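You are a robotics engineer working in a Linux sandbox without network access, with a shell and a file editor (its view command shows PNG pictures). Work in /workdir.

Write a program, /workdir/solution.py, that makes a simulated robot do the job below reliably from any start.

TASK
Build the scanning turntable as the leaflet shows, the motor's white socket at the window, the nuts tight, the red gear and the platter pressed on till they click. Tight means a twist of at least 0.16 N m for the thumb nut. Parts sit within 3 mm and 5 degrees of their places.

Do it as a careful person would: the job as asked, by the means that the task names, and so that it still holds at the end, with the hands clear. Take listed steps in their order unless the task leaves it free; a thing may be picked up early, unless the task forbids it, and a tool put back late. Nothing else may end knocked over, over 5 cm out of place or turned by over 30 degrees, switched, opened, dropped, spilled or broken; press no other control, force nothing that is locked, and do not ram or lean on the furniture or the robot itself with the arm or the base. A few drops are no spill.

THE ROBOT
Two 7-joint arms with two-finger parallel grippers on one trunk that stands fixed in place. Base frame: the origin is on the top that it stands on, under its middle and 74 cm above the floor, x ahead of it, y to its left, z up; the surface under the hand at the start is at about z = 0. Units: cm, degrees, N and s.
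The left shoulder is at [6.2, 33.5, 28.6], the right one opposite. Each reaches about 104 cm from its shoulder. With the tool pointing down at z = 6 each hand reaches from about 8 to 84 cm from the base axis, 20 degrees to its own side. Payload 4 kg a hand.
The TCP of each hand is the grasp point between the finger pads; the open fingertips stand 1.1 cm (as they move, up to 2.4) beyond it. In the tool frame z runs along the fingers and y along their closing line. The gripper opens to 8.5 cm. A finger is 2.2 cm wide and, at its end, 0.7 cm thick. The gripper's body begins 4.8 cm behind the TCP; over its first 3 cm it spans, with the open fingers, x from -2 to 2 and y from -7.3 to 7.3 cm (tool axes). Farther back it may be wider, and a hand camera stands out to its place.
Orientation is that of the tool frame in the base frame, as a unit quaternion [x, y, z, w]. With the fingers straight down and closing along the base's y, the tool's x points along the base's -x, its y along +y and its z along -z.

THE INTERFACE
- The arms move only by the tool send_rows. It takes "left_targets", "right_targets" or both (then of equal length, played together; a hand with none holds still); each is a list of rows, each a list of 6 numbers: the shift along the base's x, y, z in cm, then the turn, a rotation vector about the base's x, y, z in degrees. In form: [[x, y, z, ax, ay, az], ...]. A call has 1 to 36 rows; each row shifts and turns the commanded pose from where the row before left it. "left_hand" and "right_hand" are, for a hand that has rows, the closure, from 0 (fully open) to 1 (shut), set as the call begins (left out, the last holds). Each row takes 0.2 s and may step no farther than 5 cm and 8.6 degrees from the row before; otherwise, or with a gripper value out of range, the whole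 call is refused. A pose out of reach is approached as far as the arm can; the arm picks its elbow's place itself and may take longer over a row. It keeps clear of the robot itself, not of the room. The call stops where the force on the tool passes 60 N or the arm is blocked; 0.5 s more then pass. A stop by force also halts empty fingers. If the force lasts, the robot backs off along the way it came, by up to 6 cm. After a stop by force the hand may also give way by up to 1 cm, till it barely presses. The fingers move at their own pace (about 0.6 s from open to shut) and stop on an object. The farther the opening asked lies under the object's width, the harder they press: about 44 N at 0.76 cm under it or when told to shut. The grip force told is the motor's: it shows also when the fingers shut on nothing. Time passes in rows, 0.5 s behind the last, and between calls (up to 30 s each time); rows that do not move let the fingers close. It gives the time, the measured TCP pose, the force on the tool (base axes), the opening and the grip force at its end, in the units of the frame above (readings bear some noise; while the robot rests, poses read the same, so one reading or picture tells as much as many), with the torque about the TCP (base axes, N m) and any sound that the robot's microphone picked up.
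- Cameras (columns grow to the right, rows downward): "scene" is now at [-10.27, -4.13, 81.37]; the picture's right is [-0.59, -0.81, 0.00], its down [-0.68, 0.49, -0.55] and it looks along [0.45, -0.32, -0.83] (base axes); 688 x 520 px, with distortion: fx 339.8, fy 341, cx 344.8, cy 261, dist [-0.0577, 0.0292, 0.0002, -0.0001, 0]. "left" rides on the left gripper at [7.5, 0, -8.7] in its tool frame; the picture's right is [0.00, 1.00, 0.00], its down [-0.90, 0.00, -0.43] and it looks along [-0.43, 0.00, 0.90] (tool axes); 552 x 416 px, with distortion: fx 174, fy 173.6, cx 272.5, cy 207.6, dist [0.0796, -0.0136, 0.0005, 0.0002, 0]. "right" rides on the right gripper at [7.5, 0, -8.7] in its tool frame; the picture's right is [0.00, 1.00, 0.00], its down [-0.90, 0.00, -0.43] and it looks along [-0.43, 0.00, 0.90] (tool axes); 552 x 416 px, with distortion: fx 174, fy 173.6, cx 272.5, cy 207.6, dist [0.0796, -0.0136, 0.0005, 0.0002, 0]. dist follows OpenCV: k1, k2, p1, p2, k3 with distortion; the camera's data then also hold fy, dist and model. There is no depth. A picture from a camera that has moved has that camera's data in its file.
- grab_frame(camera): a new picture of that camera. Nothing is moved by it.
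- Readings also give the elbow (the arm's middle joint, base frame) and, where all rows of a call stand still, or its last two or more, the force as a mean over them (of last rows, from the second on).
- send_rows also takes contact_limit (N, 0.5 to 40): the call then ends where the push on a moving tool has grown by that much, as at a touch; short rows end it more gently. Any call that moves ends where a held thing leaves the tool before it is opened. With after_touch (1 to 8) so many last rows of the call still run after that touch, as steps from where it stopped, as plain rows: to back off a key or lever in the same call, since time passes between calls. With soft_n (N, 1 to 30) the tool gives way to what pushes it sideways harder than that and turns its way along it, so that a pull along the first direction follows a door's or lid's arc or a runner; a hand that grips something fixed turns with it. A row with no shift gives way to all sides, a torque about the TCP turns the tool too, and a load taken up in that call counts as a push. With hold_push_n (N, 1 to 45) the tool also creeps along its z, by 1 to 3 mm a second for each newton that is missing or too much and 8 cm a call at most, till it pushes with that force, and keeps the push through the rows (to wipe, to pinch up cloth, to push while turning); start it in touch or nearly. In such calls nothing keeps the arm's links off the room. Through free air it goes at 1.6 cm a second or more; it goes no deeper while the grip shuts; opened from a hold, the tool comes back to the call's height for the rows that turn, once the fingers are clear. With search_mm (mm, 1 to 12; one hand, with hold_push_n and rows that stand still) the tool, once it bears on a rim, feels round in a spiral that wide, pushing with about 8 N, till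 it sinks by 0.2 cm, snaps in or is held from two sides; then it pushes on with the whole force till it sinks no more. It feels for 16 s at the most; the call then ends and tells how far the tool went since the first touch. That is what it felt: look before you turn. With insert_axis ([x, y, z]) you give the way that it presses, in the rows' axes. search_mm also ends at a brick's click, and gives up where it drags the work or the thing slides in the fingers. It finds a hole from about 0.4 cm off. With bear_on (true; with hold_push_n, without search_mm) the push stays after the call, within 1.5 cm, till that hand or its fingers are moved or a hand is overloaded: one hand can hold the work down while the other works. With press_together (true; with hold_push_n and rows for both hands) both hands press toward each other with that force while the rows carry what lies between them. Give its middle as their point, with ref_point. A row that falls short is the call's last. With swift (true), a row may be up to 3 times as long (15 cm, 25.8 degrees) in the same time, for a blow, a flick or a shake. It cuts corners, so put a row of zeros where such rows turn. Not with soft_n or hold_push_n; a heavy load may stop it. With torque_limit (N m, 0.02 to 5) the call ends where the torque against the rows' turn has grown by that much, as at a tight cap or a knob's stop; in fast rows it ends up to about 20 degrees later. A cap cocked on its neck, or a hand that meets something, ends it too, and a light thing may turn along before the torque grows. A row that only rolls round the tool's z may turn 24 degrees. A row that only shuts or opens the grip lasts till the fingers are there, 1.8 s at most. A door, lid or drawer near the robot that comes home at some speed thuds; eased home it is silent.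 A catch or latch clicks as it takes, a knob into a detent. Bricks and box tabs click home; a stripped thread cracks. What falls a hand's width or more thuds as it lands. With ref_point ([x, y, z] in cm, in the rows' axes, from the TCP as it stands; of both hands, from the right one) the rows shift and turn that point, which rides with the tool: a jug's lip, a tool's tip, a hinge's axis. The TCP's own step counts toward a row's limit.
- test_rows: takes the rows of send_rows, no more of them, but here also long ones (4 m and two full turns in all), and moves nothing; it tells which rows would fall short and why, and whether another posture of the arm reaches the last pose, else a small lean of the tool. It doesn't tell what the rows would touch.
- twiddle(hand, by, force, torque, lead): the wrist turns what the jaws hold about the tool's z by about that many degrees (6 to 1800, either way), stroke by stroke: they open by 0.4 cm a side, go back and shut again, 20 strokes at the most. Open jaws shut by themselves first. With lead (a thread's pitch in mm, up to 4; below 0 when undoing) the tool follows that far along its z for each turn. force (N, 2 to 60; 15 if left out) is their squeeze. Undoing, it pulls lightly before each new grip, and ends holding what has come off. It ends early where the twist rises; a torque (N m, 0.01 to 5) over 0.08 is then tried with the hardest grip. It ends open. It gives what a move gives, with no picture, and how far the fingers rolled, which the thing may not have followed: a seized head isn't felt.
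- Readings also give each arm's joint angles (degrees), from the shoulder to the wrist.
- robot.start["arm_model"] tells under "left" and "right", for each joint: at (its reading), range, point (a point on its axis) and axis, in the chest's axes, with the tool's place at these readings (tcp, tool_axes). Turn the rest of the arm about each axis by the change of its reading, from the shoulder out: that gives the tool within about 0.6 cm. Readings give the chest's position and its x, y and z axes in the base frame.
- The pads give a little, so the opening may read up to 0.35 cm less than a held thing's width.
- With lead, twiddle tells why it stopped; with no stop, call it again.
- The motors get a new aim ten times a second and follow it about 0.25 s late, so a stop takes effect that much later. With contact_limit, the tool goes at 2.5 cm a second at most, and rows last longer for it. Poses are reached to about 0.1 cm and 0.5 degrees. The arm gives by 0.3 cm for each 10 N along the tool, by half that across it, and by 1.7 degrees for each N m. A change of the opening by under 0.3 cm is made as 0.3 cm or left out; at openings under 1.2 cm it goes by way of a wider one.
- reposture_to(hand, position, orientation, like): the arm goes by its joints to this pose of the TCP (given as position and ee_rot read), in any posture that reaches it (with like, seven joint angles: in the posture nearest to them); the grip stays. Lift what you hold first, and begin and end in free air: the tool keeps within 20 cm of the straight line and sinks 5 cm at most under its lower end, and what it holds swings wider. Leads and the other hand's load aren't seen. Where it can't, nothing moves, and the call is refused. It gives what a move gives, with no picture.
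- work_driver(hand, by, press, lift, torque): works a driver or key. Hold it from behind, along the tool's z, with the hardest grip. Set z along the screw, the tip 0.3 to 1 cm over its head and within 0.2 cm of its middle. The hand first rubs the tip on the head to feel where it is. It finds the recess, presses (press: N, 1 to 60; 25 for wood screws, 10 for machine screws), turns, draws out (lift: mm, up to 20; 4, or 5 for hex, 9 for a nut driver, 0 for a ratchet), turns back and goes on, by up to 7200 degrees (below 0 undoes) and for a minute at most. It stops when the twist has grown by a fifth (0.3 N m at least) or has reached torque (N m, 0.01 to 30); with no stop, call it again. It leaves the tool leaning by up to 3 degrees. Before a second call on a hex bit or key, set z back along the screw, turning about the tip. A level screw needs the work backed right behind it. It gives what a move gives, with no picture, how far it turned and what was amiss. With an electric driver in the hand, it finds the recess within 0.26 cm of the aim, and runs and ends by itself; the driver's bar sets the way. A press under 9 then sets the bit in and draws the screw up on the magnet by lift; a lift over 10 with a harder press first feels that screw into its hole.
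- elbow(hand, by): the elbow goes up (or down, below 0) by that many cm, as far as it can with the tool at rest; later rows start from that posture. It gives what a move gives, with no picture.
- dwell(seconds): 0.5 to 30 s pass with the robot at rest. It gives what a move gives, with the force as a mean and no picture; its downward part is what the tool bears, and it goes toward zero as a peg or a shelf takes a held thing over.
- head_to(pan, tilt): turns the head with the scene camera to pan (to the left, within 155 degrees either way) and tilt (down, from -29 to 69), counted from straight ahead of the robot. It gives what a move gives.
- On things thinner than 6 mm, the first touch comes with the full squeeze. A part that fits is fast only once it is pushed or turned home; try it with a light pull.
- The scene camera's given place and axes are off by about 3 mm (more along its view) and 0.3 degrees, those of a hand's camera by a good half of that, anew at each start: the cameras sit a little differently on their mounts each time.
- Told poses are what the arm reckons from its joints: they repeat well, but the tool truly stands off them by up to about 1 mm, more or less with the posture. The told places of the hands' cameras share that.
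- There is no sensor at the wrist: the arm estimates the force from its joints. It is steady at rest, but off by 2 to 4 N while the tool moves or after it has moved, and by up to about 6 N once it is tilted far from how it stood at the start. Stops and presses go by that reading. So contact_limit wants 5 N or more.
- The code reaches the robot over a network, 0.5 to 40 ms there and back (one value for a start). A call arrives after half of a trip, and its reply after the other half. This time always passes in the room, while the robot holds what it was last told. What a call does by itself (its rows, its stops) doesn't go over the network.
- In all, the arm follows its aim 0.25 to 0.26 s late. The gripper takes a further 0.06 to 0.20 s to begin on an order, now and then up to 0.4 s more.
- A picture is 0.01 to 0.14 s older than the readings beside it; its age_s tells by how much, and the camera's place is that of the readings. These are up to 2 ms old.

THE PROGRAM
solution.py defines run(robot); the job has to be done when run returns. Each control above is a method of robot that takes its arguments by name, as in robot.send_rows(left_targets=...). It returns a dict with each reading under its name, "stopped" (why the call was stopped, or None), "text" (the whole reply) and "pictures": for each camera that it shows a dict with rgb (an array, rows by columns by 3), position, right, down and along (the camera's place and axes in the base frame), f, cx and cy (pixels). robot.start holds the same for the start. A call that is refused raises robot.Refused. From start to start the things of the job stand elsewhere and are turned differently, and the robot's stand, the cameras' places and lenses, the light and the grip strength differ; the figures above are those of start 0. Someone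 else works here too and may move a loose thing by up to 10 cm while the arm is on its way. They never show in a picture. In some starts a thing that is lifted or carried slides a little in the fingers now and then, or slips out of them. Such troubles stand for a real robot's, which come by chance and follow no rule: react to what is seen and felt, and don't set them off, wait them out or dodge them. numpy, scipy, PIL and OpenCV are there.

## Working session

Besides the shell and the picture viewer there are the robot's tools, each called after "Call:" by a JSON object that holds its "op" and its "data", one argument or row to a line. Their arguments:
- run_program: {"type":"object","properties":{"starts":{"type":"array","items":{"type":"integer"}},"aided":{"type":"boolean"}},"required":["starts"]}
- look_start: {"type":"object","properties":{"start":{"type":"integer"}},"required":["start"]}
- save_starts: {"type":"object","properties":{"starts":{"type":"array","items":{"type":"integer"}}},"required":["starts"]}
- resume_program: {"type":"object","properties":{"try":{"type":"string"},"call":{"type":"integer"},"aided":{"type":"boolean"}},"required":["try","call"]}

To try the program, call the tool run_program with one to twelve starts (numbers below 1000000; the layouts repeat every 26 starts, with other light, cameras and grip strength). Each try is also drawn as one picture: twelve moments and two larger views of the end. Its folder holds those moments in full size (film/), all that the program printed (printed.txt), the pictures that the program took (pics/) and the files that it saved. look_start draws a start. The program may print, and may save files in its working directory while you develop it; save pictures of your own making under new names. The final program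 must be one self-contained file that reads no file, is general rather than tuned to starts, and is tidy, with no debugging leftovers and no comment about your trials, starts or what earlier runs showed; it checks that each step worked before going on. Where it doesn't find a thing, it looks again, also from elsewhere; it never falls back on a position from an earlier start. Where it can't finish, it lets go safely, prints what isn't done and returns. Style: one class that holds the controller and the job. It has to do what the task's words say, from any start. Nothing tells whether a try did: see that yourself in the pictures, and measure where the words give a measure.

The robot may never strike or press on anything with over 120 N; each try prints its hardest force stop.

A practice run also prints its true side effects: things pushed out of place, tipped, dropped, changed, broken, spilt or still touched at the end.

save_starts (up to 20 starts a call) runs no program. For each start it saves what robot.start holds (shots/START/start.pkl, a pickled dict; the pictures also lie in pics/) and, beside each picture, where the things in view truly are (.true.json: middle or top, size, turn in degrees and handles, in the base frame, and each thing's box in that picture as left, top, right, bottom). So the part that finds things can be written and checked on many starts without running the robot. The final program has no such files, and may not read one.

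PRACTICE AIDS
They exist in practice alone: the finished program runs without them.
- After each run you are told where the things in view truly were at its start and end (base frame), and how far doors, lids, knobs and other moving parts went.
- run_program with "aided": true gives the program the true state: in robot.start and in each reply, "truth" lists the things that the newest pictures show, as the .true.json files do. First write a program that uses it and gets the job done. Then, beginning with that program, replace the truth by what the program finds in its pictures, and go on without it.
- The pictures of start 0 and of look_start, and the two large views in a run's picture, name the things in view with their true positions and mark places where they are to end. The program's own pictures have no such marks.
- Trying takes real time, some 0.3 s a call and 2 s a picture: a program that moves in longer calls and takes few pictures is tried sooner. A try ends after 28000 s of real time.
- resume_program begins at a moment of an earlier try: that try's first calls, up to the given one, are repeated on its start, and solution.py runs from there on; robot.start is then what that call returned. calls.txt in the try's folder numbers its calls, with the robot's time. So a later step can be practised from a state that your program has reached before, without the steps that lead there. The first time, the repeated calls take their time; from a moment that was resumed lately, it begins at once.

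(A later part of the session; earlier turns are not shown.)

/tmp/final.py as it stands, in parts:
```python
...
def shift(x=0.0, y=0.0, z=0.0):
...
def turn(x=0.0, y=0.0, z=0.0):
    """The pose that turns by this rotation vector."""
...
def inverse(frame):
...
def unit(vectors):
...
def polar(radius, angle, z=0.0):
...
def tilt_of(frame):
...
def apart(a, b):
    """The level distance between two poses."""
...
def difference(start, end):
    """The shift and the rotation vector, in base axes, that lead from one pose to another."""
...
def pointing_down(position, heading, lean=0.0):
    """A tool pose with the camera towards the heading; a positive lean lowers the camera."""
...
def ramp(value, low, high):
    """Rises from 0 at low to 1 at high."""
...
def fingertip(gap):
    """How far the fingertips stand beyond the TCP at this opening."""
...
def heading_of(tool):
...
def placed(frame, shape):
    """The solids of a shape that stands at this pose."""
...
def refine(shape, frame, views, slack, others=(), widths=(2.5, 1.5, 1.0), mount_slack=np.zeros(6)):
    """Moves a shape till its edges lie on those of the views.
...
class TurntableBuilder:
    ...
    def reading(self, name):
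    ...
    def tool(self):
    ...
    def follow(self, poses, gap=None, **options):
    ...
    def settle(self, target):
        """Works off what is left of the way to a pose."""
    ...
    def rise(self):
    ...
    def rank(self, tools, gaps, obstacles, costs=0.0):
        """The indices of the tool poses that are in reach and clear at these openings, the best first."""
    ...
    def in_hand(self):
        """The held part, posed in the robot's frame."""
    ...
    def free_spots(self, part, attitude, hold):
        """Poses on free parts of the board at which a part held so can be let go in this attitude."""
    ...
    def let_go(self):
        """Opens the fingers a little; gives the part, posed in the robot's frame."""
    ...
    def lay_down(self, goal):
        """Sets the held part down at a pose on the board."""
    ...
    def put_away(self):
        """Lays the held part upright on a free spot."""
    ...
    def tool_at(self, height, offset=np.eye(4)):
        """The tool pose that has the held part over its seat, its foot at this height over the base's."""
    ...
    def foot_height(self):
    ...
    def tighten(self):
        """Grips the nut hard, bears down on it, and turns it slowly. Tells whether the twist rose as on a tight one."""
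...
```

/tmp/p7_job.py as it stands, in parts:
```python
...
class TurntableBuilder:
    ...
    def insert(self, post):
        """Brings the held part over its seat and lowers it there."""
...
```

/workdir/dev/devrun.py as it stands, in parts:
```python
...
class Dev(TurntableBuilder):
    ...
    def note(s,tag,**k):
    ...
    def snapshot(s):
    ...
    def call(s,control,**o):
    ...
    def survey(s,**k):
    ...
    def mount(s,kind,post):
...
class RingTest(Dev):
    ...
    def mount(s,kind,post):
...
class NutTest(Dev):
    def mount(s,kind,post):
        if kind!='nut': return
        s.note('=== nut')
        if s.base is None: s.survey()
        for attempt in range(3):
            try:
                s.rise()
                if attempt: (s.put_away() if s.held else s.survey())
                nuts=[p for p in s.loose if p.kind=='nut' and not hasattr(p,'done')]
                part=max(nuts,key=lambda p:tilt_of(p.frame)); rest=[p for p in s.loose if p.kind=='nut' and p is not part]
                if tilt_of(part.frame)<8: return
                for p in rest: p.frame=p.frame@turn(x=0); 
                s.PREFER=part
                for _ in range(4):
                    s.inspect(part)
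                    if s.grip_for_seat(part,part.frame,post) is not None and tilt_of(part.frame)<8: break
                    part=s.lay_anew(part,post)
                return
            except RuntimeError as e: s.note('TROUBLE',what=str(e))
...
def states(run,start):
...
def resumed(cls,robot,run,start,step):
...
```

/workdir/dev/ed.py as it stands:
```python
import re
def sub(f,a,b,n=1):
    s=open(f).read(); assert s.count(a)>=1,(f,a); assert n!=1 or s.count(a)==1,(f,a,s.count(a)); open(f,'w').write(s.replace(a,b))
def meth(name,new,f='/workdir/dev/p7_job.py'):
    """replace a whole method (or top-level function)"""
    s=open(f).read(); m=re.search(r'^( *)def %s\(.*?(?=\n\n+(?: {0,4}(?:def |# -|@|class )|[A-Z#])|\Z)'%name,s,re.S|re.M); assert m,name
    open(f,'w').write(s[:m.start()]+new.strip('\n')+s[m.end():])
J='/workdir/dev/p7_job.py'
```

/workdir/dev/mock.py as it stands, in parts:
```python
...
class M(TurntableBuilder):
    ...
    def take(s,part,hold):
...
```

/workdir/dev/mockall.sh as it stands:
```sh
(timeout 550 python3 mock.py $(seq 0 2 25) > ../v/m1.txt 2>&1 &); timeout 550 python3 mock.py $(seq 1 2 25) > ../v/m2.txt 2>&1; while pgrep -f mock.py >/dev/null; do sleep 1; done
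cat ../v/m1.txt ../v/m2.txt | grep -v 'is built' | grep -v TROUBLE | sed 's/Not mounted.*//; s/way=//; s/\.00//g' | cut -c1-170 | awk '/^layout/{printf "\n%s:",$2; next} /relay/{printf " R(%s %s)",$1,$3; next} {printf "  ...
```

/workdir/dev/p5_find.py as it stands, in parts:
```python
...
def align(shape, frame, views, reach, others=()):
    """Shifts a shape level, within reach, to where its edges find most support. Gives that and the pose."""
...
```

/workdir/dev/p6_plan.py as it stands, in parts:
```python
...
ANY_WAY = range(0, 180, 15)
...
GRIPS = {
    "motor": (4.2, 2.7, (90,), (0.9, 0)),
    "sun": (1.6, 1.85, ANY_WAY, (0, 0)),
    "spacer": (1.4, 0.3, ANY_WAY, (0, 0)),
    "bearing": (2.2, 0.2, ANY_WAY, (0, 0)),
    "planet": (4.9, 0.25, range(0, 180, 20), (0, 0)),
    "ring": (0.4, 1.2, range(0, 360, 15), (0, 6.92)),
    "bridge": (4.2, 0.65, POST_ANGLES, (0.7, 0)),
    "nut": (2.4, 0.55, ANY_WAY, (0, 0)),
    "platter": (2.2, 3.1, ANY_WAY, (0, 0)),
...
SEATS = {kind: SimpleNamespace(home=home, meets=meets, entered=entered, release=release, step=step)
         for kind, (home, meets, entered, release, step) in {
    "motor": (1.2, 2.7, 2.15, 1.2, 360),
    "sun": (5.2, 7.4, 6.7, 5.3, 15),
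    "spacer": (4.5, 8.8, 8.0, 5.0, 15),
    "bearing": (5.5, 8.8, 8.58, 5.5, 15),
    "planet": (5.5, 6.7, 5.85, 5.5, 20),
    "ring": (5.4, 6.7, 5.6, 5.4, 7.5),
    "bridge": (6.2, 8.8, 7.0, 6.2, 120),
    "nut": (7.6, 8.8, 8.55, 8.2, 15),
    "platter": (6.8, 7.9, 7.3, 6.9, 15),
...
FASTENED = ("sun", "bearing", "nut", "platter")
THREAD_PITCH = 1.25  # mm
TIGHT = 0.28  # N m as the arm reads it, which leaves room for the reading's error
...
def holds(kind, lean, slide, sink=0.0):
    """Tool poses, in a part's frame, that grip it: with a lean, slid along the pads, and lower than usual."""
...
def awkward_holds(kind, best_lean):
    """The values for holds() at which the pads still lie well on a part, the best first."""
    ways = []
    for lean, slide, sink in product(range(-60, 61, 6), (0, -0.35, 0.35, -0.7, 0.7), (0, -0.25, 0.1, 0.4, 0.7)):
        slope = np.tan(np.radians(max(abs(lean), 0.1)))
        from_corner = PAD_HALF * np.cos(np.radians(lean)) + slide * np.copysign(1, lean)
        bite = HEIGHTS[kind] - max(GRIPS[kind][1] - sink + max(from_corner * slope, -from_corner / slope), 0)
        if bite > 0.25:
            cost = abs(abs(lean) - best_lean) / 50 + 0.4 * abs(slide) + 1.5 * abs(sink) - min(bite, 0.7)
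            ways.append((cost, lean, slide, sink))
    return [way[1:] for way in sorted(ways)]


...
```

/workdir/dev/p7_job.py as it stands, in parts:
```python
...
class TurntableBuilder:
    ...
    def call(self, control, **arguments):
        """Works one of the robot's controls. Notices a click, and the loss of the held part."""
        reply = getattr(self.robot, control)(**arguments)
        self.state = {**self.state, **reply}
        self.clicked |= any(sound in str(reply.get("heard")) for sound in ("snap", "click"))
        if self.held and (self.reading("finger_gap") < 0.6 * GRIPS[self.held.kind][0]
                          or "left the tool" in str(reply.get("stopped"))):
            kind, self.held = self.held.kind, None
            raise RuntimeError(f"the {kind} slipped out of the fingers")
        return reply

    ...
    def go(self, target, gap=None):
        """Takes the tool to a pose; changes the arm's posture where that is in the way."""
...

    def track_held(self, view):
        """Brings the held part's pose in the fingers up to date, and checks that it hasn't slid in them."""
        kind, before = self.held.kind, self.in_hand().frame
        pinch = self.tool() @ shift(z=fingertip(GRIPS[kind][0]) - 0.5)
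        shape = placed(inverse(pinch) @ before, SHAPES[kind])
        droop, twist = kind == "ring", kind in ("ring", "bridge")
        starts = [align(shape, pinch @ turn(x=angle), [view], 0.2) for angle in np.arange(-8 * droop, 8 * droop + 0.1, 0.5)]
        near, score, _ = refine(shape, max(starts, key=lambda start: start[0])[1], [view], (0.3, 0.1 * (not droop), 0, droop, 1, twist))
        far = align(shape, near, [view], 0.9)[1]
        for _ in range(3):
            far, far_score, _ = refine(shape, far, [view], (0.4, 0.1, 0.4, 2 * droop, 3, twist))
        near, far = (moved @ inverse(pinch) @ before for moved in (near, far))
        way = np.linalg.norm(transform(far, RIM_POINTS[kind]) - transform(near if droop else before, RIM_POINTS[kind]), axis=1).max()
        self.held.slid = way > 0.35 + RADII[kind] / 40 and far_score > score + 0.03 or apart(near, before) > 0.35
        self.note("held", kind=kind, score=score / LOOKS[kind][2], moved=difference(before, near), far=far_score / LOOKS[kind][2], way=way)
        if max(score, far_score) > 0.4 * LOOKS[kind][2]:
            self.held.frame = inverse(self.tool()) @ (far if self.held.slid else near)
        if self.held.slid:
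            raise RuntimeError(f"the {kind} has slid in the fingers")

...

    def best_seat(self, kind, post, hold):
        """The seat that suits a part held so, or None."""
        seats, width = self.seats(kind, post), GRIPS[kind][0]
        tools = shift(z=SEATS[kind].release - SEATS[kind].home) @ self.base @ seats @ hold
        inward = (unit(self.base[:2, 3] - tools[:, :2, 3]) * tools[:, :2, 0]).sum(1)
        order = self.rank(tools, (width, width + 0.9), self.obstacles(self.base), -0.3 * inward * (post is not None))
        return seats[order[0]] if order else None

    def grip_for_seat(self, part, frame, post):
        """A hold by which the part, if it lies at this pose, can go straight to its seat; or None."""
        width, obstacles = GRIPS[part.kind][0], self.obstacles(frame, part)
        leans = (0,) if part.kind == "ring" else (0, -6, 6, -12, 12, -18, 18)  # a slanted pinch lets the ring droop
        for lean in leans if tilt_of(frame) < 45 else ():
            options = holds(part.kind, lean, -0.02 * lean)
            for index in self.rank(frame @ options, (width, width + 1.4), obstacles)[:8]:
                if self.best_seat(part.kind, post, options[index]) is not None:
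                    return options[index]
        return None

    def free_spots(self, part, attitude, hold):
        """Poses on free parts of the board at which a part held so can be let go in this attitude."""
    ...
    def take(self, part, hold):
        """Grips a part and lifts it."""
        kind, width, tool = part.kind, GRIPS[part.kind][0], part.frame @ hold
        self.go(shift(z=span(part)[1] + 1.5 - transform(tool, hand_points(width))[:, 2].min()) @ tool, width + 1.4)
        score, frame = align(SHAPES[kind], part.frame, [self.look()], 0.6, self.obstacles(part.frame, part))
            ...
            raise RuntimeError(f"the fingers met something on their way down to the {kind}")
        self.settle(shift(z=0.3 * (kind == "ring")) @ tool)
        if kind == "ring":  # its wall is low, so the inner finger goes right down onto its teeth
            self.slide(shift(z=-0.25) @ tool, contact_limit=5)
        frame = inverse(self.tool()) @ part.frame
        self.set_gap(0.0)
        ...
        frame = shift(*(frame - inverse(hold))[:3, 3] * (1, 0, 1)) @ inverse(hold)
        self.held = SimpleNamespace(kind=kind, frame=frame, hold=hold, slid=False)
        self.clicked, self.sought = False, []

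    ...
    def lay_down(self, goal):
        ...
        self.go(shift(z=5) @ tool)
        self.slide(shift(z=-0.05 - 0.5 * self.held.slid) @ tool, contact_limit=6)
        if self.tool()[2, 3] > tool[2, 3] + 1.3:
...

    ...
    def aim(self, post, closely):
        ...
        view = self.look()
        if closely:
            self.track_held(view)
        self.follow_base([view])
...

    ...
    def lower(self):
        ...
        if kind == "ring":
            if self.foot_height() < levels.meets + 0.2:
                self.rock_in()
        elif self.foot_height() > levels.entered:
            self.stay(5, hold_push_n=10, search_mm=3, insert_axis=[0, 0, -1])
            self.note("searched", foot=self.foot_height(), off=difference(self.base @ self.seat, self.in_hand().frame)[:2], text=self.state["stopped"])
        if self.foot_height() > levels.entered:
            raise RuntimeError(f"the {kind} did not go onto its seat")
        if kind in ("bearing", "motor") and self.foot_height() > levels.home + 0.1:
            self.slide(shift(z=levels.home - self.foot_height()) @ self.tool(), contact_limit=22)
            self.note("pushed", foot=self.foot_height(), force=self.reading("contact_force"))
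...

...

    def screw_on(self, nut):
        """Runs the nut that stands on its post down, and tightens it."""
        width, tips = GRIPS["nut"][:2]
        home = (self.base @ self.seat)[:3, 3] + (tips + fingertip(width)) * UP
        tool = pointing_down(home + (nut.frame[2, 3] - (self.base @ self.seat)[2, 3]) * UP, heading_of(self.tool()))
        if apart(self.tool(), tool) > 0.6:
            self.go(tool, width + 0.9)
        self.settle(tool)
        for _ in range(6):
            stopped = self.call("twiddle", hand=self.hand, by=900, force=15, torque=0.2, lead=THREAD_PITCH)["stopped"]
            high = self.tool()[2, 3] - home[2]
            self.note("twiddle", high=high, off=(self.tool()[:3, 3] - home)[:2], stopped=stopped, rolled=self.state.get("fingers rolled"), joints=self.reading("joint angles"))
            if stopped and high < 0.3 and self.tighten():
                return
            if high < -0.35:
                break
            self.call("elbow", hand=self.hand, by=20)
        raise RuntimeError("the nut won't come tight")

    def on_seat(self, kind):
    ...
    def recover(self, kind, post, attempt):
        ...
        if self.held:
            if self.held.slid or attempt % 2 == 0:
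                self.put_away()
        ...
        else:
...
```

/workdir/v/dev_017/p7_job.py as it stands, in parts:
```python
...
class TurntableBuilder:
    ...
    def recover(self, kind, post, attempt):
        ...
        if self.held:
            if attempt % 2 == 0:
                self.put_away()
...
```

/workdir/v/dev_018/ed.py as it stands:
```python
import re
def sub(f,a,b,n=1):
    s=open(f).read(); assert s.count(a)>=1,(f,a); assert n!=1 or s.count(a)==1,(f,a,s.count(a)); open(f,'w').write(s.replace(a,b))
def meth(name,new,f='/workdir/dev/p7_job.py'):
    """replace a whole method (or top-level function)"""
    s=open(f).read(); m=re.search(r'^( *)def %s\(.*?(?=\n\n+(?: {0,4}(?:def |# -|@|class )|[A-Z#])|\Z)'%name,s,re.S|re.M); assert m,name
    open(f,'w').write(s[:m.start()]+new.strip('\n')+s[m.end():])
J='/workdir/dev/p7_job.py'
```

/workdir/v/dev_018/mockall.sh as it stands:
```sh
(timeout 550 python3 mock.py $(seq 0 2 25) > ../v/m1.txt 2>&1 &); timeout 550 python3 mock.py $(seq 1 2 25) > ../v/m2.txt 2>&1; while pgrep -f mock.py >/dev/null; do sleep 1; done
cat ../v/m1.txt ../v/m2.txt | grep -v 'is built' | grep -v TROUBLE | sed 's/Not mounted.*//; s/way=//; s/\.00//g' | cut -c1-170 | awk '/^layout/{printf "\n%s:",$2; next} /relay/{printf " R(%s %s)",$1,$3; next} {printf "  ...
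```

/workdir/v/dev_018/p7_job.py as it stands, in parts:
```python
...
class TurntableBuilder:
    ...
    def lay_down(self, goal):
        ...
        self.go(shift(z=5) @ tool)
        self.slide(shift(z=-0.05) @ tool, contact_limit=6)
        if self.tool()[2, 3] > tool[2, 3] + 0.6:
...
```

```bash
cd /workdir/dev; mkdir -p ../v/dev_020 && cp p*.py devrun.py ../v/dev_020/; cat > e1.py <<'EOF'
from ed import *
P='/workdir/dev/p6_plan.py'
sub(P,'"ring": (0.4, 1.2, range(0, 360, 15), (0, 6.92)),','"ring": (1.4, 0.2, range(0, 360, 15), (0, 6.4)),')
sub(P,'"nut": (2.4, 0.55, ANY_WAY','"nut": (2.4, 0.25, ANY_WAY')
sub(P,'"spacer": (4.5, 8.8, 8.0, 5.0, 15)','"spacer": (4.5, 8.8, 8.0, 5.4, 15)')
sub(P,'"bearing": (5.5, 8.8, 8.58, 5.5, 15)','"bearing": (5.5, 8.8, 8.66, 5.5, 15)')
sub(P,'"ring": (5.4, 6.7, 5.6, 5.4, 7.5)','"ring": (5.4, 6.7, 6.05, 5.9, 7.5)')
sub(P,'"nut": (7.6, 8.8, 8.55, 8.2, 15)','"nut": (7.6, 8.8, 8.66, 8.2, 15)')
sub(P,'THREAD_PITCH = 1.25  # mm','THREAD_PITCH, THREAD_RUN = 0.125, 0.72')
sub(P,'''    ways = []
    for lean, slide, sink in product''','''    ways, top = [], TEETH[kind][2] if kind == "ring" else HEIGHTS[kind]
    for lean, slide, sink in product''')
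sub(P,'bite = HEIGHTS[kind] - max(','bite = top - max(')
sub(J,'self.reading("finger_gap") < 0.6 * GRIPS[self.held.kind][0]','self.reading("finger_gap") < GRIPS[self.held.kind][0] - 1.1')
meth('track_held','''
    def track_held(self, view):
        """Brings the held part's pose up to date: it may have slid along the fingers, and the ring may droop."""
        kind, before = self.held.kind, self.in_hand().frame
        pinch = self.tool() @ shift(z=fingertip(GRIPS[kind][0]) - 0.5)
        shape = placed(inverse(pinch) @ before, SHAPES[kind])
        droop, twist = kind == "ring", kind in ("ring", "bridge")
        starts = [align(shape, pinch @ shift(z=z) @ turn(x=angle), [view], 0.04 + 0.1 * droop)
                  for z in np.arange(-0.9, 0.91, 0.15) for angle in range(-5 * droop, 5 * droop + 1)]
        start = max(starts, key=lambda start: start[0])[1]
        start = refine(shape, start, [view], (0.04, 0.05, 0.3, droop, 1, twist), widths=(1.5, 1, 1))[0]
        if abs((inverse(pinch) @ start)[2, 3]) < 0.2 and not droop:
            start = align(shape, pinch, [view], 0.1)[1]
        moved, score, _ = refine(shape, start, [view], (0.1, 0.1, 0, droop, 1, twist))
        self.note("held", kind=kind, score=score / LOOKS[kind][2], moved=difference(np.eye(4), inverse(pinch) @ moved))
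        if score > 0.4 * LOOKS[kind][2]:
            self.held.frame = inverse(self.tool()) @ moved @ inverse(pinch) @ before
''')
meth('best_seat','''
    def best_seat(self, kind, post, hold):
        """The seat that suits a part held so, or None: on a post with the camera over the base, else between the posts."""
        seats, width = self.seats(kind, post), GRIPS[kind][0]
        tools = shift(z=SEATS[kind].release - SEATS[kind].home) @ seats @ hold
        if post is None:
            costs = -np.linalg.norm((tools[:, None, :3, 3] - POSTS)[..., :2], axis=-1).min(1)
        else:
            costs = 0.3 * (unit(tools[:, :2, 3]) * tools[:, :2, 0]).sum(1)
        order = self.rank(self.base @ tools, (width, width + 0.9), self.obstacles(self.base), costs)
        return seats[order[0]] if order else None
''')
meth('grip_for_seat','''
    def grip_for_seat(self, part, frame, post):
        """A hold by which the part, if it lies at this pose, can go straight to its seat; or None."""
        width, obstacles = GRIPS[part.kind][0], self.obstacles(frame, part)
        leans = (0, -6, 6, -12, 12, -18, 18) if tilt_of(frame) < 45 else ()
        for lean, sink in product(leans, (0.5, 0) if part.kind in PEG_HEIGHTS else (0,)):
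            options = holds(part.kind, lean, -0.02 * lean, sink)
            for index in self.rank(frame @ options, (width, width + 1.4), obstacles)[:8]:
                if self.best_seat(part.kind, post, options[index]) is not None:
                    return options[index]
        return None
''')
sub(J,'''        self.settle(shift(z=0.3 * (kind == "ring")) @ tool)
        if kind == "ring":  # its wall is low, so the inner finger goes right down onto its teeth
            self.slide(shift(z=-0.25) @ tool, contact_limit=5)
''','''        self.settle(tool)
''')
sub(J,', hold=hold, slid=False)',', hold=hold)')
sub(J,'shift(z=-0.05 - 0.5 * self.held.slid) @ tool','shift(z=-0.05) @ tool')
sub(J,'if self.held.slid or attempt % 2 == 0:','if attempt % 2 == 0:')
sub(J,'''        if closely:
            self.track_held(view)''','''        if closely and self.held.kind != "spacer":
            self.track_held(view)''')
meth('rock','''''') if False else None
meth('rock_in','''
    def rock(self, height, radius, angle, **options):
        """Rocks the held part about its axis and circles with it, round its seat."""
        count = np.arange(1, 25)
        size = ramp(np.minimum(count, 24 - count), 0, 2)
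        self.follow([self.tool_at(height, shift(*circle) @ turn(z=yaw)) for circle, yaw
                     in zip(polar(radius * size, 60 * count), angle * size * np.sin(count * np.pi / 4))], **options)
        self.note("rocked", foot=self.foot_height(), force=self.reading("contact_force"))

    def rock_in(self):
        """Bears on the ring and rocks it, ever wider, till its teeth have found the planets' all round."""
        levels = SEATS["ring"]
        for radius, angle, force in ((0.1, 2, 6), (0.14, 4, 8), (0.22, 4, 10), (0.22, 5, 10), (0.28, 5, 12)):
            if levels.entered < self.foot_height() < levels.meets + 0.5:
                self.rock(self.foot_height(), radius, angle, hold_push_n=force)
        if self.foot_height() < levels.entered:
            self.rock(levels.release - 0.1, 0.1, 3)
''')
sub(J,'''            if self.foot_height() < levels.meets + 0.2:
                self.rock_in()
''','''            self.rock_in()
''')
sub(J,'''text=self.state["stopped"])
''','''text=self.state["stopped"])
            if kind in FASTENED and "bears again" in str(self.state["stopped"]):
                self.let_go()
                raise RuntimeError(f"the {kind} had to feel its way, and wants a look before it is fastened")
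''')
meth('screw_on','''
    def screw_on(self, nut):
        """Runs the nut that stands on its post down, and tightens it."""
        width, tips = GRIPS["nut"][:2]
        seat = (self.base @ self.seat)[:3, 3]
        home = pointing_down(seat + (tips + fingertip(width)) * UP, heading_of(self.tool()))
        run = np.clip(nut.frame[2, 3] - seat[2], 0, THREAD_RUN)  # how far it has yet to go
        if apart(self.tool(), home) > 0.6:
            self.go(shift(z=run) @ home, width + 0.9)
        for _ in range(6):
            self.settle(pointing_down(home[:3, 3] + max(run, 0.05) * UP, heading_of(self.tool())))
            reply = self.call("twiddle", hand=self.hand, by=900, force=15, torque=0.2, lead=10 * THREAD_PITCH)
            run -= THREAD_PITCH * abs(reply["fingers rolled"]) / 360
            self.note("twiddle", run=run, off=(self.tool() - home)[:3, 3], stopped=reply["stopped"], rolled=reply["fingers rolled"])
            if reply["stopped"] and run < 0.3 and self.tighten():
                return
            self.call("elbow", hand=self.hand, by=20)
        raise RuntimeError("the nut won't come tight")
''')
EOF
python e1.py; grep -h "twiddle" ../runs/020_*/notes.txt | sed 's/joints=.*//' | awk '{print $5,$6,$7,$NF}' | sed 's/off=\[//' | awk '{print $1,$4}' | tr '\n' ' ' | cut -c1-2500; echo; grep -h "relay" ../runs/020_*/notes.txt | cut -c1-100 | head -30
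```

```text
high=0.39 rolled=900.00 high=0.05 rolled=900.00 high=0.01 rolled=332.00 high=0.42 rolled=900.00 high=-0.01 rolled=900.00 high=-0.08 rolled=326.00 high=0.43 rolled=900.00 high=0.18 rolled=900.00 high=0.11 rolled=293.00 high=0.33 rolled=900.00 high=0.10 rolled=900.00 high=-0.04 rolled=332.00 high=0.52 rolled=900.00 high=0.34 rolled=770.00 high=0.25 rolled=476.00 high=0.47 rolled=900.00 high=0.19 rolled=900.00 high=0.20 rolled=322.00 high=0.54 rolled=870.00 high=0.25 rolled=900.00 high=0.09 rolled=373.00 high=-0.04 rolled=0.00 high=-0.28 rolled=0.00 high=0.23 rolled=900.00 high=-0.03 rolled=770.00 high=-0.20 rolled=476.00 high=0.34 rolled=900.00 high=0.10 rolled=790.00 high=-0.07 rolled=450.00 high=-0.27 rolled=1.00 high=0.45 rolled=900.00 high=0.08 rolled=900.00 high=-0.01 rolled=336.00 high=-0.19 rolled=0.00 high=0.24 rolled=900.00 high=-0.08 rolled=900.00 high=-0.21 rolled=332.00 high=0.27 rolled=900.00 high=-0.07 rolled=900.00 high=-0.22 rolled=321.00 high=0.34 rolled=900.00 high=0.04 rolled=900.00 high=-0.12 rolled=342.00 high=0.43 rolled=900.00 high=0.23 rolled=900.00 high=0.08 rolled=336.00 high=0.57 rolled=900.00 high=0.26 rolled=900.00 high=0.19 rolled=351.00 high=0.55 rolled=900.00 high=0.23 rolled=900.00 high=0.08 rolled=332.00 high=0.42 rolled=900.00 high=0.11 rolled=760.00 high=-0.05 rolled=476.00 high=0.46 rolled=900.00 high=0.28 rolled=870.00 high=0.25 rolled=373.00 high=0.36 rolled=900.00 high=0.08 rolled=900.00 high=-0.07 rolled=321.00 high=0.39 rolled=900.00 high=0.11 rolled=770.00 high=-0.07 rolled=476.00 high=0.49 rolled=900.00 high=0.12 rolled=900.00 high=0.12 rolled=332.00 high=0.36 rolled=900.00 high=0.12 rolled=880.00 high=-0.01 rolled=373.00 high=0.35 rolled=850.00 high=0.19 rolled=900.00 high=0.08 rolled=399.00 high=0.39 rolled=900.00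 high=0.22 rolled=780.00 high=0.09 rolled=450.00 high=0.54 rolled=900.00 high=0.47 rolled=900.00 high=0.44 rolled=322.00 high=0.45 rolled=2.00 high=0.46 rolled=0.00 high=0.47 rolled=2.00 high=0.09 rolled=1.00 high=0.43 rolled=900.00 high=0.24 rolled=770.00 high=0.17 rolled=450.00 high=0.65 rolled=900.00 high=0.44 rolled=900.00 high=0.37 rolled=341.00 high=0.36 rolled=1.00 high=0.36 rolled=0.00 high=0.33 rolled=0.00 high=0.10 rolled=0.00 high=0.40 rolled=900.00 high=0.15 rolled=900.00 high=0.14 rolled=332.00 high=0.14 rolled=900.00 high=-0.15 rolled=760.00 high=-0.31 rolled=501.00 high=0.32 rolled=900.00 high=0.11 rolled=800.00 high=-0.02 rolled=425.00 

672 c517 #123 relay way=[-12.00 0.00 0.00] pick=[24.73 -20.90 5.06 yaw135.7 tilt168] put=[32.35 -30.
634 c506 #122 relay way=[-24.00 0.35 0.00] pick=[78.69 -33.08 3.60 yaw-18.4 tilt174] put=[50.89 -29.
747 c595 #140 relay way=[12.00 0.00 0.00] pick=[25.52 -28.86 5.06 yaw60.1 tilt168] put=[24.71 -34.92
1480 c903 #208 relay way=[-48.00 0.35 0.00] pick=[49.33 -36.68 2.67 yaw-91.7 tilt138] put=[49.91 -31
605 c496 #120 relay way=[-36.00 0.70 0.00] pick=[79.04 -12.66 3.62 yaw12.1 tilt164] put=[70.11 -17.9
675 c554 #132 relay way=[12.00 0.00 0.00] pick=[25.45 -28.81 5.06 yaw60.1 tilt168] put=[70.67 -33.01
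1342 c803 #184 relay way=[-48.00 0.35 0.00] pick=[41.64 -36.69 2.69 yaw-90.4 tilt138] put=[49.90 -32
522 c438 #101 relay way=[-54.00 0.70 0.00] pick=[59.04 26.91 3.87 yaw3.2 tilt154] put=[51.18 -14.84 
628 c508 #122 relay way=[18.00 0.00 0.00] pick=[22.18 -32.13 5.11 yaw26.3 tilt162] put=[23.30 -35.00
477 c396 #93 relay way=[-24.00 0.35 0.00] pick=[57.13 31.56 3.89 yaw38.3 tilt156] put=[49.89 -12.36 
550 c459 #105 relay way=[-30.00 0.35 0.00] pick=[34.13 33.77 3.86 yaw81.1 tilt173] put=[49.69 -12.44
546 c443 #101 relay way=[-30.00 0.35 0.00] pick=[78.88 -22.49 3.80 yaw11.1 tilt171] put=[50.14 -26.4
614 c506 #113 relay way=[12.00 0.00 0.00] pick=[25.57 -28.80 5.06 yaw60.0 tilt168] put=[24.36 -34.65
580 c481 #109 relay way=[12.00 0.00 0.00] pick=[25.59 -29.05 5.06 yaw59.9 tilt168] put=[24.82 -35.21
1213 c695 #147 relay way=[42.00 -0.70 0.00] pick=[40.95 -36.20 3.12 yaw-0.0 tilt138] put=[49.21 -32.
1248 c719 #151 relay way=[-48.00 0.35 0.00] pick=[53.11 -30.33 3.88 yaw30.9 tilt138] put=[50.02 -32.
565 c480 #109 relay way=[12.00 0.00 0.00] pick=[25.52 -28.97 5.06 yaw60.0 tilt168] put=[24.45 -34.99
```

```bash
cd /workdir/dev; cat > e1.py <<'EOF'
from ed import *
sub(J,'home[:3, 3] + max(run, 0.05) * UP','home[:3, 3] + max(run, 0) * UP')
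sub(J,'seat + (tips + fingertip(width)) * UP','seat + (tips + 0.15 + fingertip(width)) * UP')
EOF
python e1.py; cat >> devrun.py <<'EOF'
class Ring3(Dev):
    def ringtruth(s,tag):
        s.snapshot(); r={t['name']:t for t in s.truth}.get('ring gear'); s.note(tag,z=r['foot_top_z'],tilt=r['tilt'])
    def let_go(s):
        if s.held.kind=='ring': s.ringtruth('before release')
        return super().let_go()
    def go_on(s,n):
        for t in range(n):
            s.mount('ring',None); s.ringtruth('MOUNTED')
            if t==n-1: break
            part=s.mounted.pop(('ring',None)); part=SimpleNamespace(kind='ring',frame=s.base@part.frame)
            new=GRIPS['ring']; GRIPS['ring']=(0.4,1.25,range(0,360,15),(0,6.92))
            try:
                o=holds('ring',0,0); s.take(part,o[s.rank(part.frame@o,(.4,1.8),s.obstacles(part.frame))[0]]); s.slide(shift(z=2)@s.tool(),contact_limit=10); s.rise()
                h=s.in_hand(); h.frame=shift(*polar(18,t*100))@h.frame
                s.lay_down(next(iter(s.free_spots(h,np.eye(4),inverse(s.held.frame)))))
            except RuntimeError as e:
                s.note('TROUBLE out',what=str(e)); s.rise()
                if s.held: s.put_away()
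                s.survey()
            finally: GRIPS['ring']=new
EOF
cat mock.py | head -60; time bash mockall.sh 2>&1 | tail -30 | cut -c1-220
```

```text
# kinematic mock: checks the planning on the true layouts
from data import *
import devrun,sys,time
class Refused(Exception): pass
class Fake:
    Refused=Refused
    def __init__(s,st):
        s.start=start(st); s.s=dict(s.start); s.job=None; s.t=0
    def T(s,h): return pose(s.s[h+'_position'],Rotation.from_quat(s.s[h+'_ee_rot']).as_matrix())
    def put(s,h,T): s.s[h+'_position']=T[:3,3].tolist(); s.s[h+'_ee_rot']=Rotation.from_matrix(T[:3,:3]).as_quat().tolist(); s.s[h+'_joint angles']=[0]*7
    def send_rows(s,**k):
        s.s['stopped']=None; s.s['heard']=None
        for h in HANDS:
            if h+'_targets' in k:
                T=s.T(h)
                for r in k[h+'_targets']:
                    r=np.array(r); assert np.linalg.norm(r[:3])<=5 and np.linalg.norm(r[3:])<=8.6,r
                    T=nudged(T,r); s.s['time']+=.2
                    if h=='right' and T[2,3]<35:
                        e,w=arm_joints(s.job.shoulders[h],T); L=np.linalg.norm(w-s.job.shoulders[h])
                        if not 24.3<L<73.2: s.bad.append(f'reach{L:.1f}')
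                        if not arm_reaches(s.job.shoulders[h],T) and 25.3<L<72.3: s.bad.append('joint')
                s.put(h,T)
                if h+'_hand' in k:
                    assert 0<=k[h+'_hand']<=1
                    s.s[h+'_finger_gap']=max(8.52*(1-k[h+'_hand']),s.width if k[h+'_hand']==1 else 0)
        if 'contact_limit' in k: s.s['stopped']='touch'
        if k.get('contact_limit')==8 and not s.job.held: s.put('right',shift(z=.4)@s.T('right'))
        if 'hold_push_n' in k: s.s['heard']='snap'; s.s['right_moment']=[0,0,s.s['right_moment'][2]+.3]
        return dict(s.s)
    def reposture_to(s,hand,position,orientation,like):
        s.put(hand,pose(position,Rotation.from_quat(orientation).as_matrix())); return dict(s.s)
    def elbow(s,**k): return dict(s.s)
    def twiddle(s,**k): s.put('right',shift(z=-.5)@s.T('right')); s.s['stopped']='t'; return dict(s.s)
class M(TurntableBuilder):
    def note(s,tag,**k):
        if tag in('relay','TROUBLE'): print('   ',s.kind,tag,*(f'{a}={devrun.fmt(b)}' for a,b in k.items()))
    def look(s): return None
    def snapshot(s): return None
    def survey(s,wide=False):
        for y in (-13,3):
            for x in (-28,-14,0,14,28)[::1 if y<0 else -1]: s.go(s.viewpoint(transform(s.board,(x,y,0)),0,18),FULL_GAP)
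        if s.base is not None: return
        for t in json.load(open(glob.glob(f'/workdir/shots/{s.st}/pics/*scene.true.json')[0]))['things']:
            k=KIND[t['name']]; T=true_pose(t)
            if k=='base': s.base=T; continue
            if t['tilt']>5:
                loc=transform(inverse(s.board),t['centre'])[:2]; ax=np.argmax(abs(loc)-BOARD_HALF); out=s.board[:3,ax]*np.sign(loc[ax])
                T=lying(k,t['centre'],turn(*t['tilt']*np.cross(UP,out)),0 if t['tilt']<60 or (abs(loc)>BOARD_HALF).any() else 1.2)
            s.loose.append(SimpleNamespace(kind=k,frame=T))
            if k in PEG_HEIGHTS: s.fixtures+=placed(shift(*T[:2,3],1.2),PEG)
        s.loose.append(SimpleNamespace(kind='platter',frame=s.board@shift(-17,6))) if not any(p.kind=='platter' for p in s.loose) else 0
        for k,n in COUNTS.items():
            while sum(p.kind==k for p in s.loose)<n: 
                T=s.board@shift(np.random.uniform(-30,30),np.random.uniform(-13,10))
                if distance(s.obstacles(T),T[:3,3]+.5*UP)>RADII[k]+2: s.loose.append(SimpleNamespace(kind=k,frame=T))
    def inspect(s,part):
        c=centre_of(part.kind,part.frame); s.robot.width=GRIPS[part.kind][0]
        s.look_round(c,bearing(part.frame[:3,0])+np.arange(4)*90 if part.kind=='motor' else bearing(c-s.shoulders['right'])+np.array([-120,0,120]),9)
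    def track_held(s,v): pass

0: ring None ['reach24.1'] 2 Traceback (most recent call last): File "/workdir/dev/mock.py", line 76, in <module> t0=time.time(); r=Fake(st); r.bad=[]; j=M(r); r.job=j; j.st=st; j.leans=[]; j.kind='-'; print('layout',st)
1: Traceback (most recent call last): File "/workdir/dev/mock.py", line 76, in <module> t0=time.time(); r=Fake(st); r.bad=[]; j=M(r); r.job=j; j.st=st; j.leans=[]; j.kind='-'; print('layout',st); j.run(); print(' ',' '.j
real	0m7.225s
user	0m6.972s
sys	0m0.105s
```

```bash
cd /workdir/dev; python - <<'EOF'
from ed import *
sub('mock.py',"s.s['stopped']='t'; return","s.s['stopped']='t'; s.s['fingers rolled']=2100; return")
EOF
sed -n 60,80p mock.py; time bash mockall.sh 2>&1 | tail -30 | cut -c1-220
```

```text
    def track_held(s,v): pass
    def track_gears(s,v,c): pass
    def track_base(s,v,c=()): return True
    def on_seat(s,kind):
        c=centre_of(kind,s.base@s.seat); s.look_round(c,bearing(s.base[:3,3]-c+.01)+np.array([-70,70]),4+RADII[kind])
        return SimpleNamespace(kind=kind,frame=s.base@s.seat)
    def take(s,part,hold):
        w=(part.frame@hold); s.leans.append(f"{part.kind[:2]}{180-tilt_of(w):.0f}"); super().take(part,hold); s.robot.width=GRIPS[part.kind][0]
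    def mount(s,kind,post):
        s.kind=kind; s.robot.bad=[]; super().mount(kind,post)
        if s.robot.bad: print('   ',kind,post,sorted(set(s.robot.bad))[-3:],len(s.robot.bad))
import lib
lib.ATTEMPTS=1
lib.align=lambda shape,frame,*a:(1,frame)
if __name__=='__main__':
  for st in map(int,sys.argv[1:]):
    t0=time.time(); r=Fake(st); r.bad=[]; j=M(r); r.job=j; j.st=st; j.leans=[]; j.kind='-'; print('layout',st); j.run(); print('  ',' '.join(l for l in j.leans if l[2:]!='0'),f"{r.s['time']:.0f}s cpu{time.time()-t0:.0f}")

0: ring None ['reach24.1'] 2 pl6 pl6 ri12 nu6 240s cpu7
2: be6 pl6 pl12 223s cpu7
4: ri18 nu6 258s cpu7
6: R(planet [-30) pl9 ri18 nu16 259s cpu8
8: R(planet [-36) R(nut [-48) pl17 ri18 br6 nu6 nu42 270s cpu8
10: pl12 pl6 ri18 nu12 260s cpu7
12: R(nut [-6) nu22 249s cpu8
14: R(planet [-30) pl12 pl7 ri18 nu17 265s cpu8
16: pl6 pl6 pl6 ri12 nu21 252s cpu7
18: R(planet [-24) R(planet [-30) pl6 pl24 pl6 241s cpu8
20: R(planet [18) pl6 258s cpu8
22: pl6 pl18 nu6 217s cpu7
24: pl6 pl6 pl24 ri18 br6 247s cpu7
1: pl6 ri12 245s cpu7
3: R(planet [-30) R(nut [-54) pl12 pl8 ri12 nu36 272s cpu8
5: pl6 pl18 223s cpu8
7: R(planet [-42) pl6 pl21 pl14 ri12 263s cpu8
9: pl6 pl6 ri18 br6 252s cpu7
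11: R(planet [-60) pl6 pl31 nu6 235s cpu8
13: pl12 ri18 nu6 253s cpu7
15: R(motor [6) mo6 mo18 ri18 br6 260s cpu8
17: pl12 pl20 ri18 br6 249s cpu8
19: R(motor [0) R(planet [-36) mo6 pl11 ri18 br6 nu22 nu21 264s cpu8
21: R(nut [42) R(nut [-48) pl6 ri18 nu42 nu42 276s cpu8
23: pl6 ri18 nu6 244s cpu7
25: ri18 247s cpu7
real	1m40.623s
user	1m39.563s
sys	0m0.311s
```

```bash
cd /workdir/dev; python - <<'EOF'
from ed import *
sub(J,'[view], 0.04 + 0.1 * droop)','[view], 0.04 + 0.45 * droop)')
sub(J,'(0.04, 0.05, 0.3, droop, 1, twist), widths','(0.04 + 0.3 * droop, 0.05, 0.3, droop, 1, twist), widths')
sub('devrun.py','''    def go_on(s,n):
        for t in range(n):
            s.mount('ring',None)''','''    def grip_for_seat(s,part,frame,post):
        for lean in (s.lean,-s.lean):
            o=holds('ring',lean,-.02*lean)
            for i in s.rank(frame@o,(1.4,2.8),s.obstacles(frame,part))[:8]:
                if s.best_seat('ring',None,o[i]) is not None: s.note('lean',lean=lean); return o[i]
        return super().grip_for_seat(part,frame,post)
    def go_on(s,n):
        for t in range(n):
            s.lean=(12,18,0)[t%3]
            s.mount('ring',None)''')
EOF
cat > ../solution.py <<'EOF'
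import sys; sys.path.insert(0,'/workdir/dev')
import devrun
def run(robot):
    d=devrun.resumed(devrun.Ring3,robot,18,78,('ring',None))
    d.go_on(8)
EOF
python -c "
import devrun
print([(x['step'],x['call']) for x in devrun.states(18,78)][-7:])"
```

```text
[(('bearing', 0), 219), (('bearing', 1), 264), (('bearing', 2), 309), (('planet', 0), 354), (('planet', 1), 394), (('planet', 2), 435), (('ring', None), 475)]
```

Call:
{"op": "resume_program", "data": {
  "try": "018_start78",
  "call": 475,
  "aided": true
}}

```text
start 78: the program ran to its end; ended at 1168 s after 495 calls; force stops 0; side effects: none; picture: runs/021_start78/film.png
truly, at the start (base frame, cm): turntable base middle [46.7, -16.7, 5.6], turned 0.0 degrees; turntable motor middle [34.5, -28.7, 4.3], turned 90.0 degrees; nylon spacer middle [59.2, -28.7, 2.1], turned 0.0 degrees; planet bearing middle [64.5, -28.7, 2.4], turned 0.0 degrees; planet gear middle [78.0, -32.7, 1.8], turned -118.0 degrees; nylon spacer middle [59.2, -23.9, 2.1], turned 0.0 degrees; planet bearing middle [64.5, -23.9, 2.4], turned 0.0 degrees; planet gear middle [71.7, -20.6, 1.8], turned 0.0 degrees; nylon spacer middle [59.2, -19.1, 2.1], turned 0.0 degrees; planet bearing middle [64.5, -19.1, 2.4], turned 0.0 degrees; planet gear middle [73.1, -9.9, 1.8], turned 90.0 degrees; ring gear middle [21.0, -25.5, 2.3], turned 0.0 degrees; gear bridge middle [61.7, -10.6, 1.9], turned 0.0 degrees; sun gear middle [34.9, -22.2, 2.6], turned 0.0 degrees; thumb nut middle [34.9, -36.7, 0.7], turned 65.0 degrees; thumb nut middle [45.1, -28.3, 1.9], turned -177.0 degrees
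truly, at the end (base frame, cm): turntable base middle [46.4, -17.4, 5.6], turned -1.0 degrees; turntable motor middle [46.5, -17.7, 5.5], turned -1.0 degrees; nylon spacer middle [49.6, -19.3, 6.2], turned 107.0 degrees; planet bearing middle [49.6, -19.3, 7.1], turned 121.0 degrees; planet gear middle [49.6, -19.3, 7.3], turned -138.0 degrees; nylon spacer middle [43.2, -19.2, 6.2], turned -6.0 degrees; planet bearing middle [43.2, -19.2, 7.1], turned -2.0 degrees; planet gear middle [46.5, -13.7, 7.3], turned -97.0 degrees; nylon spacer middle [46.5, -13.7, 6.2], turned -76.0 degrees; planet bearing middle [46.5, -13.7, 7.1], turned -92.0 degrees; planet gear middle [43.2, -19.2, 7.3], turned 81.0 degrees; ring gear middle [46.4, -17.4, 7.7], turned -180.0 degrees; gear bridge middle [61.7, -10.6, 1.9], turned 0.0 degrees; sun gear middle [46.5, -17.4, 7.8], turned -8.0 degrees; thumb nut middle [34.9, -36.7, 0.7], turned 65.0 degrees; thumb nut middle [45.1, -28.3, 1.9], turned -177.0 degrees
ring: the ring did not go onto its seat
ring: the ring is not seen at its place
```

```bash
cd /workdir/runs/021_start78; grep -vE " (base|teeth|last look|elbow) " notes.txt | sed 's/ c[0-9]* #[0-9]*//' | cut -c1-190
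```

```text
546-1 === ring post=None cpu=0.77
553 inspect kind=ring score=1.04 colour=0.93 frame=[20.97 -25.48 1.20 yaw0.0 tilt0] true=d[0.03 -0.02 0.05]tilt0yaw0.0
553 lean lean=12
564 grip kind=ring gap=1.37 off=[0.09 0.01 0.06]
567 held kind=ring score=0.83 moved=[-0.08 0.13 -0.15 0.92 -0.28 0.05] true=d[0.01 -0.04 0.06]tilt1yaw46.0
580 lowered kind=ring foot=5.75 off=[0.01 -0.03] force=[-2.00 1.20 1.00]
585 rocked foot=5.80 force=[-0.90 2.50 -2.40]
585 before release z=[6.90 9.10] tilt=0
591 on seat kind=ring score=0.91 colour=0.90 off=[-0.08 0.12 -0.06 -0.03 0.04 -0.00] true=d[-0.00 0.12 0.05]tilt0yaw46.0
591 MOUNTED z=[6.60 8.70] tilt=0
602 grip kind=ring gap=0.36 off=[0.12 0.03 0.02]
610 before release z=[1.20 3.30] tilt=0
613 === ring post=None cpu=5.66
619 inspect kind=ring score=1.02 colour=0.93 frame=[74.99 -26.43 1.20 yaw0.0 tilt0] true=d[0.11 0.03 0.05]tilt0yaw-1.0
619 lean lean=18
630 grip kind=ring gap=1.37 off=[0.02 0.04 0.04]
634 held kind=ring score=0.81 moved=[-0.00 0.02 -0.27 1.80 -0.14 0.23] true=d[0.09 -0.03 0.02]tilt0yaw-7.0
647 lowered kind=ring foot=5.83 off=[-0.12 0.01] force=[0.00 2.70 0.80]
652 rocked foot=5.82 force=[-0.80 3.20 2.60]
652 before release z=[6.70 9.20] tilt=1
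660 on seat kind=ring score=0.96 colour=0.90 off=[0.01 0.02 -0.07 -0.53 -0.15 -0.00] true=d[0.02 -0.02 0.05]tilt0yaw-6.0
660 MOUNTED z=[6.60 8.70] tilt=0
671 grip kind=ring gap=0.40 off=[0.03 -0.04 0.02]
680 before release z=[1.20 3.40] tilt=0
684 === ring post=None cpu=10.73
694 inspect kind=ring score=1.03 colour=0.95 frame=[22.64 -27.88 1.20 yaw0.0 tilt0] true=d[0.06 -0.02 0.05]tilt0yaw-135.0
703 grip kind=ring gap=1.37 off=[0.06 0.07 -0.09]
709 held kind=ring score=0.67 moved=[-0.00 -0.26 -0.66 -2.32 -0.26 -0.04] true=d[-0.03 0.05 0.07]tilt0yaw91.0
720 lowered kind=ring foot=6.45 off=[-0.03 0.15] force=[-0.30 4.20 2.30]
726 rocked foot=6.41 force=[-2.20 7.30 4.70]
731 rocked foot=6.33 force=[-2.90 6.00 9.40]
736 rocked foot=6.38 force=[-5.80 3.70 10.80]
742 rocked foot=6.37 force=[-5.40 2.80 10.80]
747 rocked foot=6.23 force=[-5.40 3.00 11.00]
747 TROUBLE what=the ring did not go onto its seat
750 held kind=ring score=0.89 moved=[-0.09 0.18 0.57 1.05 -0.67 -0.19] true=d[0.00 -0.14 -0.48]tilt1yaw92.0
762 lowered kind=ring foot=5.82 off=[-0.01 -0.00] force=[0.50 1.40 -0.60]
767 rocked foot=5.86 force=[0.10 0.70 1.80]
767 before release z=[6.90 9.30] tilt=1
774 on seat kind=ring score=0.90 colour=0.92 off=[0.04 -0.00 -0.04 -0.27 0.04 0.00] true=d[0.12 -0.05 0.05]tilt0yaw91.0
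774 MOUNTED z=[6.60 8.70] tilt=0
786 grip kind=ring gap=0.36 off=[-0.12 0.04 0.06]
795 before release z=[1.20 3.30] tilt=0
798 === ring post=None cpu=17.33
804 inspect kind=ring score=1.02 colour=0.95 frame=[22.16 -27.83 1.20 yaw0.0 tilt0] true=d[0.14 -0.07 0.05]tilt0yaw-165.0
804 lean lean=12
816 grip kind=ring gap=1.37 off=[0.07 0.08 -0.04]
819 held kind=ring score=0.91 moved=[-0.02 -0.12 0.04 -0.09 -0.56 -0.05] true=d[-0.00 0.07 -0.05]tilt1yaw158.0
830 lowered kind=ring foot=5.88 off=[0.01 0.00] force=[-1.40 1.10 -0.40]
835 rocked foot=5.75 force=[-1.50 1.60 -1.30]
835 before release z=[6.80 9.10] tilt=1
841 on seat kind=ring score=0.92 colour=0.89 off=[-0.01 0.02 -0.04 -0.03 0.24 -0.00] true=d[0.03 0.01 0.05]tilt0yaw158.0
841 MOUNTED z=[6.60 8.70] tilt=0
853 grip kind=ring gap=0.40 off=[0.01 -0.04 0.06]
861 before release z=[1.20 3.40] tilt=0
864 === ring post=None cpu=22.26
869 inspect kind=ring score=1.02 colour=0.94 frame=[75.06 -26.45 1.20 yaw0.0 tilt0] true=d[0.04 -0.05 0.05]tilt0yaw150.0
869 lean lean=18
879 grip kind=ring gap=1.37 off=[-0.01 0.01 0.01]
883 held kind=ring score=0.93 moved=[0.01 -0.10 0.04 -0.29 -0.17 0.40] true=d[0.10 0.05 -0.04]tilt0yaw-158.0
895 lowered kind=ring foot=5.78 off=[0.02 -0.00] force=[-1.00 1.20 -1.00]
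900 rocked foot=5.81 force=[0.10 1.40 1.10]
900 before release z=[6.90 9.20] tilt=0
907 on seat kind=ring score=0.91 colour=0.90 off=[-0.07 0.10 -0.05 0.03 0.03 0.00] true=d[-0.03 0.06 0.05]tilt0yaw-157.0
907 MOUNTED z=[6.60 8.70] tilt=0
918 grip kind=ring gap=0.36 off=[-0.01 -0.07 0.07]
925 before release z=[1.20 3.30] tilt=0
928 === ring post=None cpu=27.28
934 inspect kind=ring score=1.03 colour=0.92 frame=[74.98 -26.02 1.20 yaw0.0 tilt0] true=d[0.02 0.02 0.05]tilt0yaw-166.0
934 lean lean=0
944 grip kind=ring gap=1.37 off=[0.10 0.01 -0.07]
947 held kind=ring score=0.84 moved=[-0.08 0.17 0.61 -3.16 -0.73 0.04] true=d[0.03 -0.08 -0.04]tilt0yaw-119.0
958 lowered kind=ring foot=6.13 off=[0.22 -0.06] force=[0.60 2.00 4.40]
964 rocked foot=5.80 force=[1.50 1.40 4.20]
969 rocked foot=5.79 force=[4.10 -1.70 3.50]
969 before release z=[7.40 9.60] tilt=0
977 on seat kind=ring score=0.78 colour=0.82 off=[0.07 0.01 0.48 0.59 -0.54 0.00] true=d[0.03 -0.02 0.45]tilt4yaw-120.0
977 TROUBLE what=the ring is not seen at its place
984 on seat kind=ring score=0.77 colour=0.81 off=[0.08 0.03 0.45 0.46 -0.81 0.00] true=d[0.04 0.01 0.45]tilt4yaw-120.0
984 lean lean=0
995 grip kind=ring gap=1.37 off=[0.04 0.07 -0.11]
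997 held kind=ring score=0.84 moved=[-0.07 0.02 0.39 -0.08 -0.69 0.04] true=d[-0.02 -0.04 -0.33]tilt1yaw-120.0
1009 lowered kind=ring foot=5.79 off=[-0.10 -0.02] force=[-1.40 0.80 1.00]
1014 rocked foot=5.72 force=[-1.60 2.00 0.70]
1014 before release z=[6.80 9.10] tilt=1
1022 on seat kind=ring score=0.91 colour=0.89 off=[0.06 0.02 -0.05 -0.20 0.11 0.00] true=d[0.14 -0.01 0.05]tilt0yaw-119.0
1022 MOUNTED z=[6.60 8.70] tilt=0
1033 grip kind=ring gap=0.36 off=[-0.04 -0.05 0.02]
1042 before release z=[1.20 3.40] tilt=0
1046 === ring post=None cpu=38.73
1058 inspect kind=ring score=1.04 colour=0.92 frame=[22.26 -28.03 1.20 yaw0.0 tilt0] true=d[0.14 0.03 0.05]tilt0yaw104.0
1058 lean lean=12
1070 grip kind=ring gap=1.37 off=[0.07 -0.13 0.04]
1074 held kind=ring score=0.92 moved=[-0.10 -0.10 -0.06 -0.55 -0.30 0.16] true=d[-0.03 0.08 0.09]tilt0yaw68.0
1084 lowered kind=ring foot=5.78 off=[0.06 0.02] force=[-1.10 1.20 0.60]
1089 rocked foot=5.73 force=[-1.80 -1.10 -1.90]
1089 before release z=[6.80 9.00] tilt=0
1095 on seat kind=ring score=0.91 colour=0.90 off=[-0.02 0.05 -0.05 0.13 0.22 0.00] true=d[0.03 -0.01 0.05]tilt0yaw68.0
1095 MOUNTED z=[6.60 8.70] tilt=0
1106 grip kind=ring gap=0.40 off=[0.03 0.04 0.06]
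1115 before release z=[1.20 3.30] tilt=0
1118 === ring post=None cpu=43.19
1126 inspect kind=ring score=1.06 colour=0.96 frame=[22.54 -28.00 1.20 yaw0.0 tilt0] true=d[0.16 -0.00 0.05]tilt0yaw164.0
1126 lean lean=18
1138 grip kind=ring gap=1.37 off=[0.05 0.05 -0.01]
1142 held kind=ring score=0.85 moved=[0.01 0.10 -0.20 1.53 -0.16 0.27] true=d[0.04 -0.04 0.02]tilt0yaw-180.0
1153 lowered kind=ring foot=5.81 off=[-0.03 -0.06] force=[-0.70 1.50 -0.30]
1158 rocked foot=5.82 force=[-1.90 2.20 1.10]
1158 before release z=[6.80 9.20] tilt=1
1165 on seat kind=ring score=0.92 colour=0.89 off=[-0.02 0.02 -0.05 -0.27 0.26 0.00] true=d[0.08 -0.00 0.05]tilt0yaw-180.0
1165 MOUNTED z=[6.60 8.70] tilt=0
```

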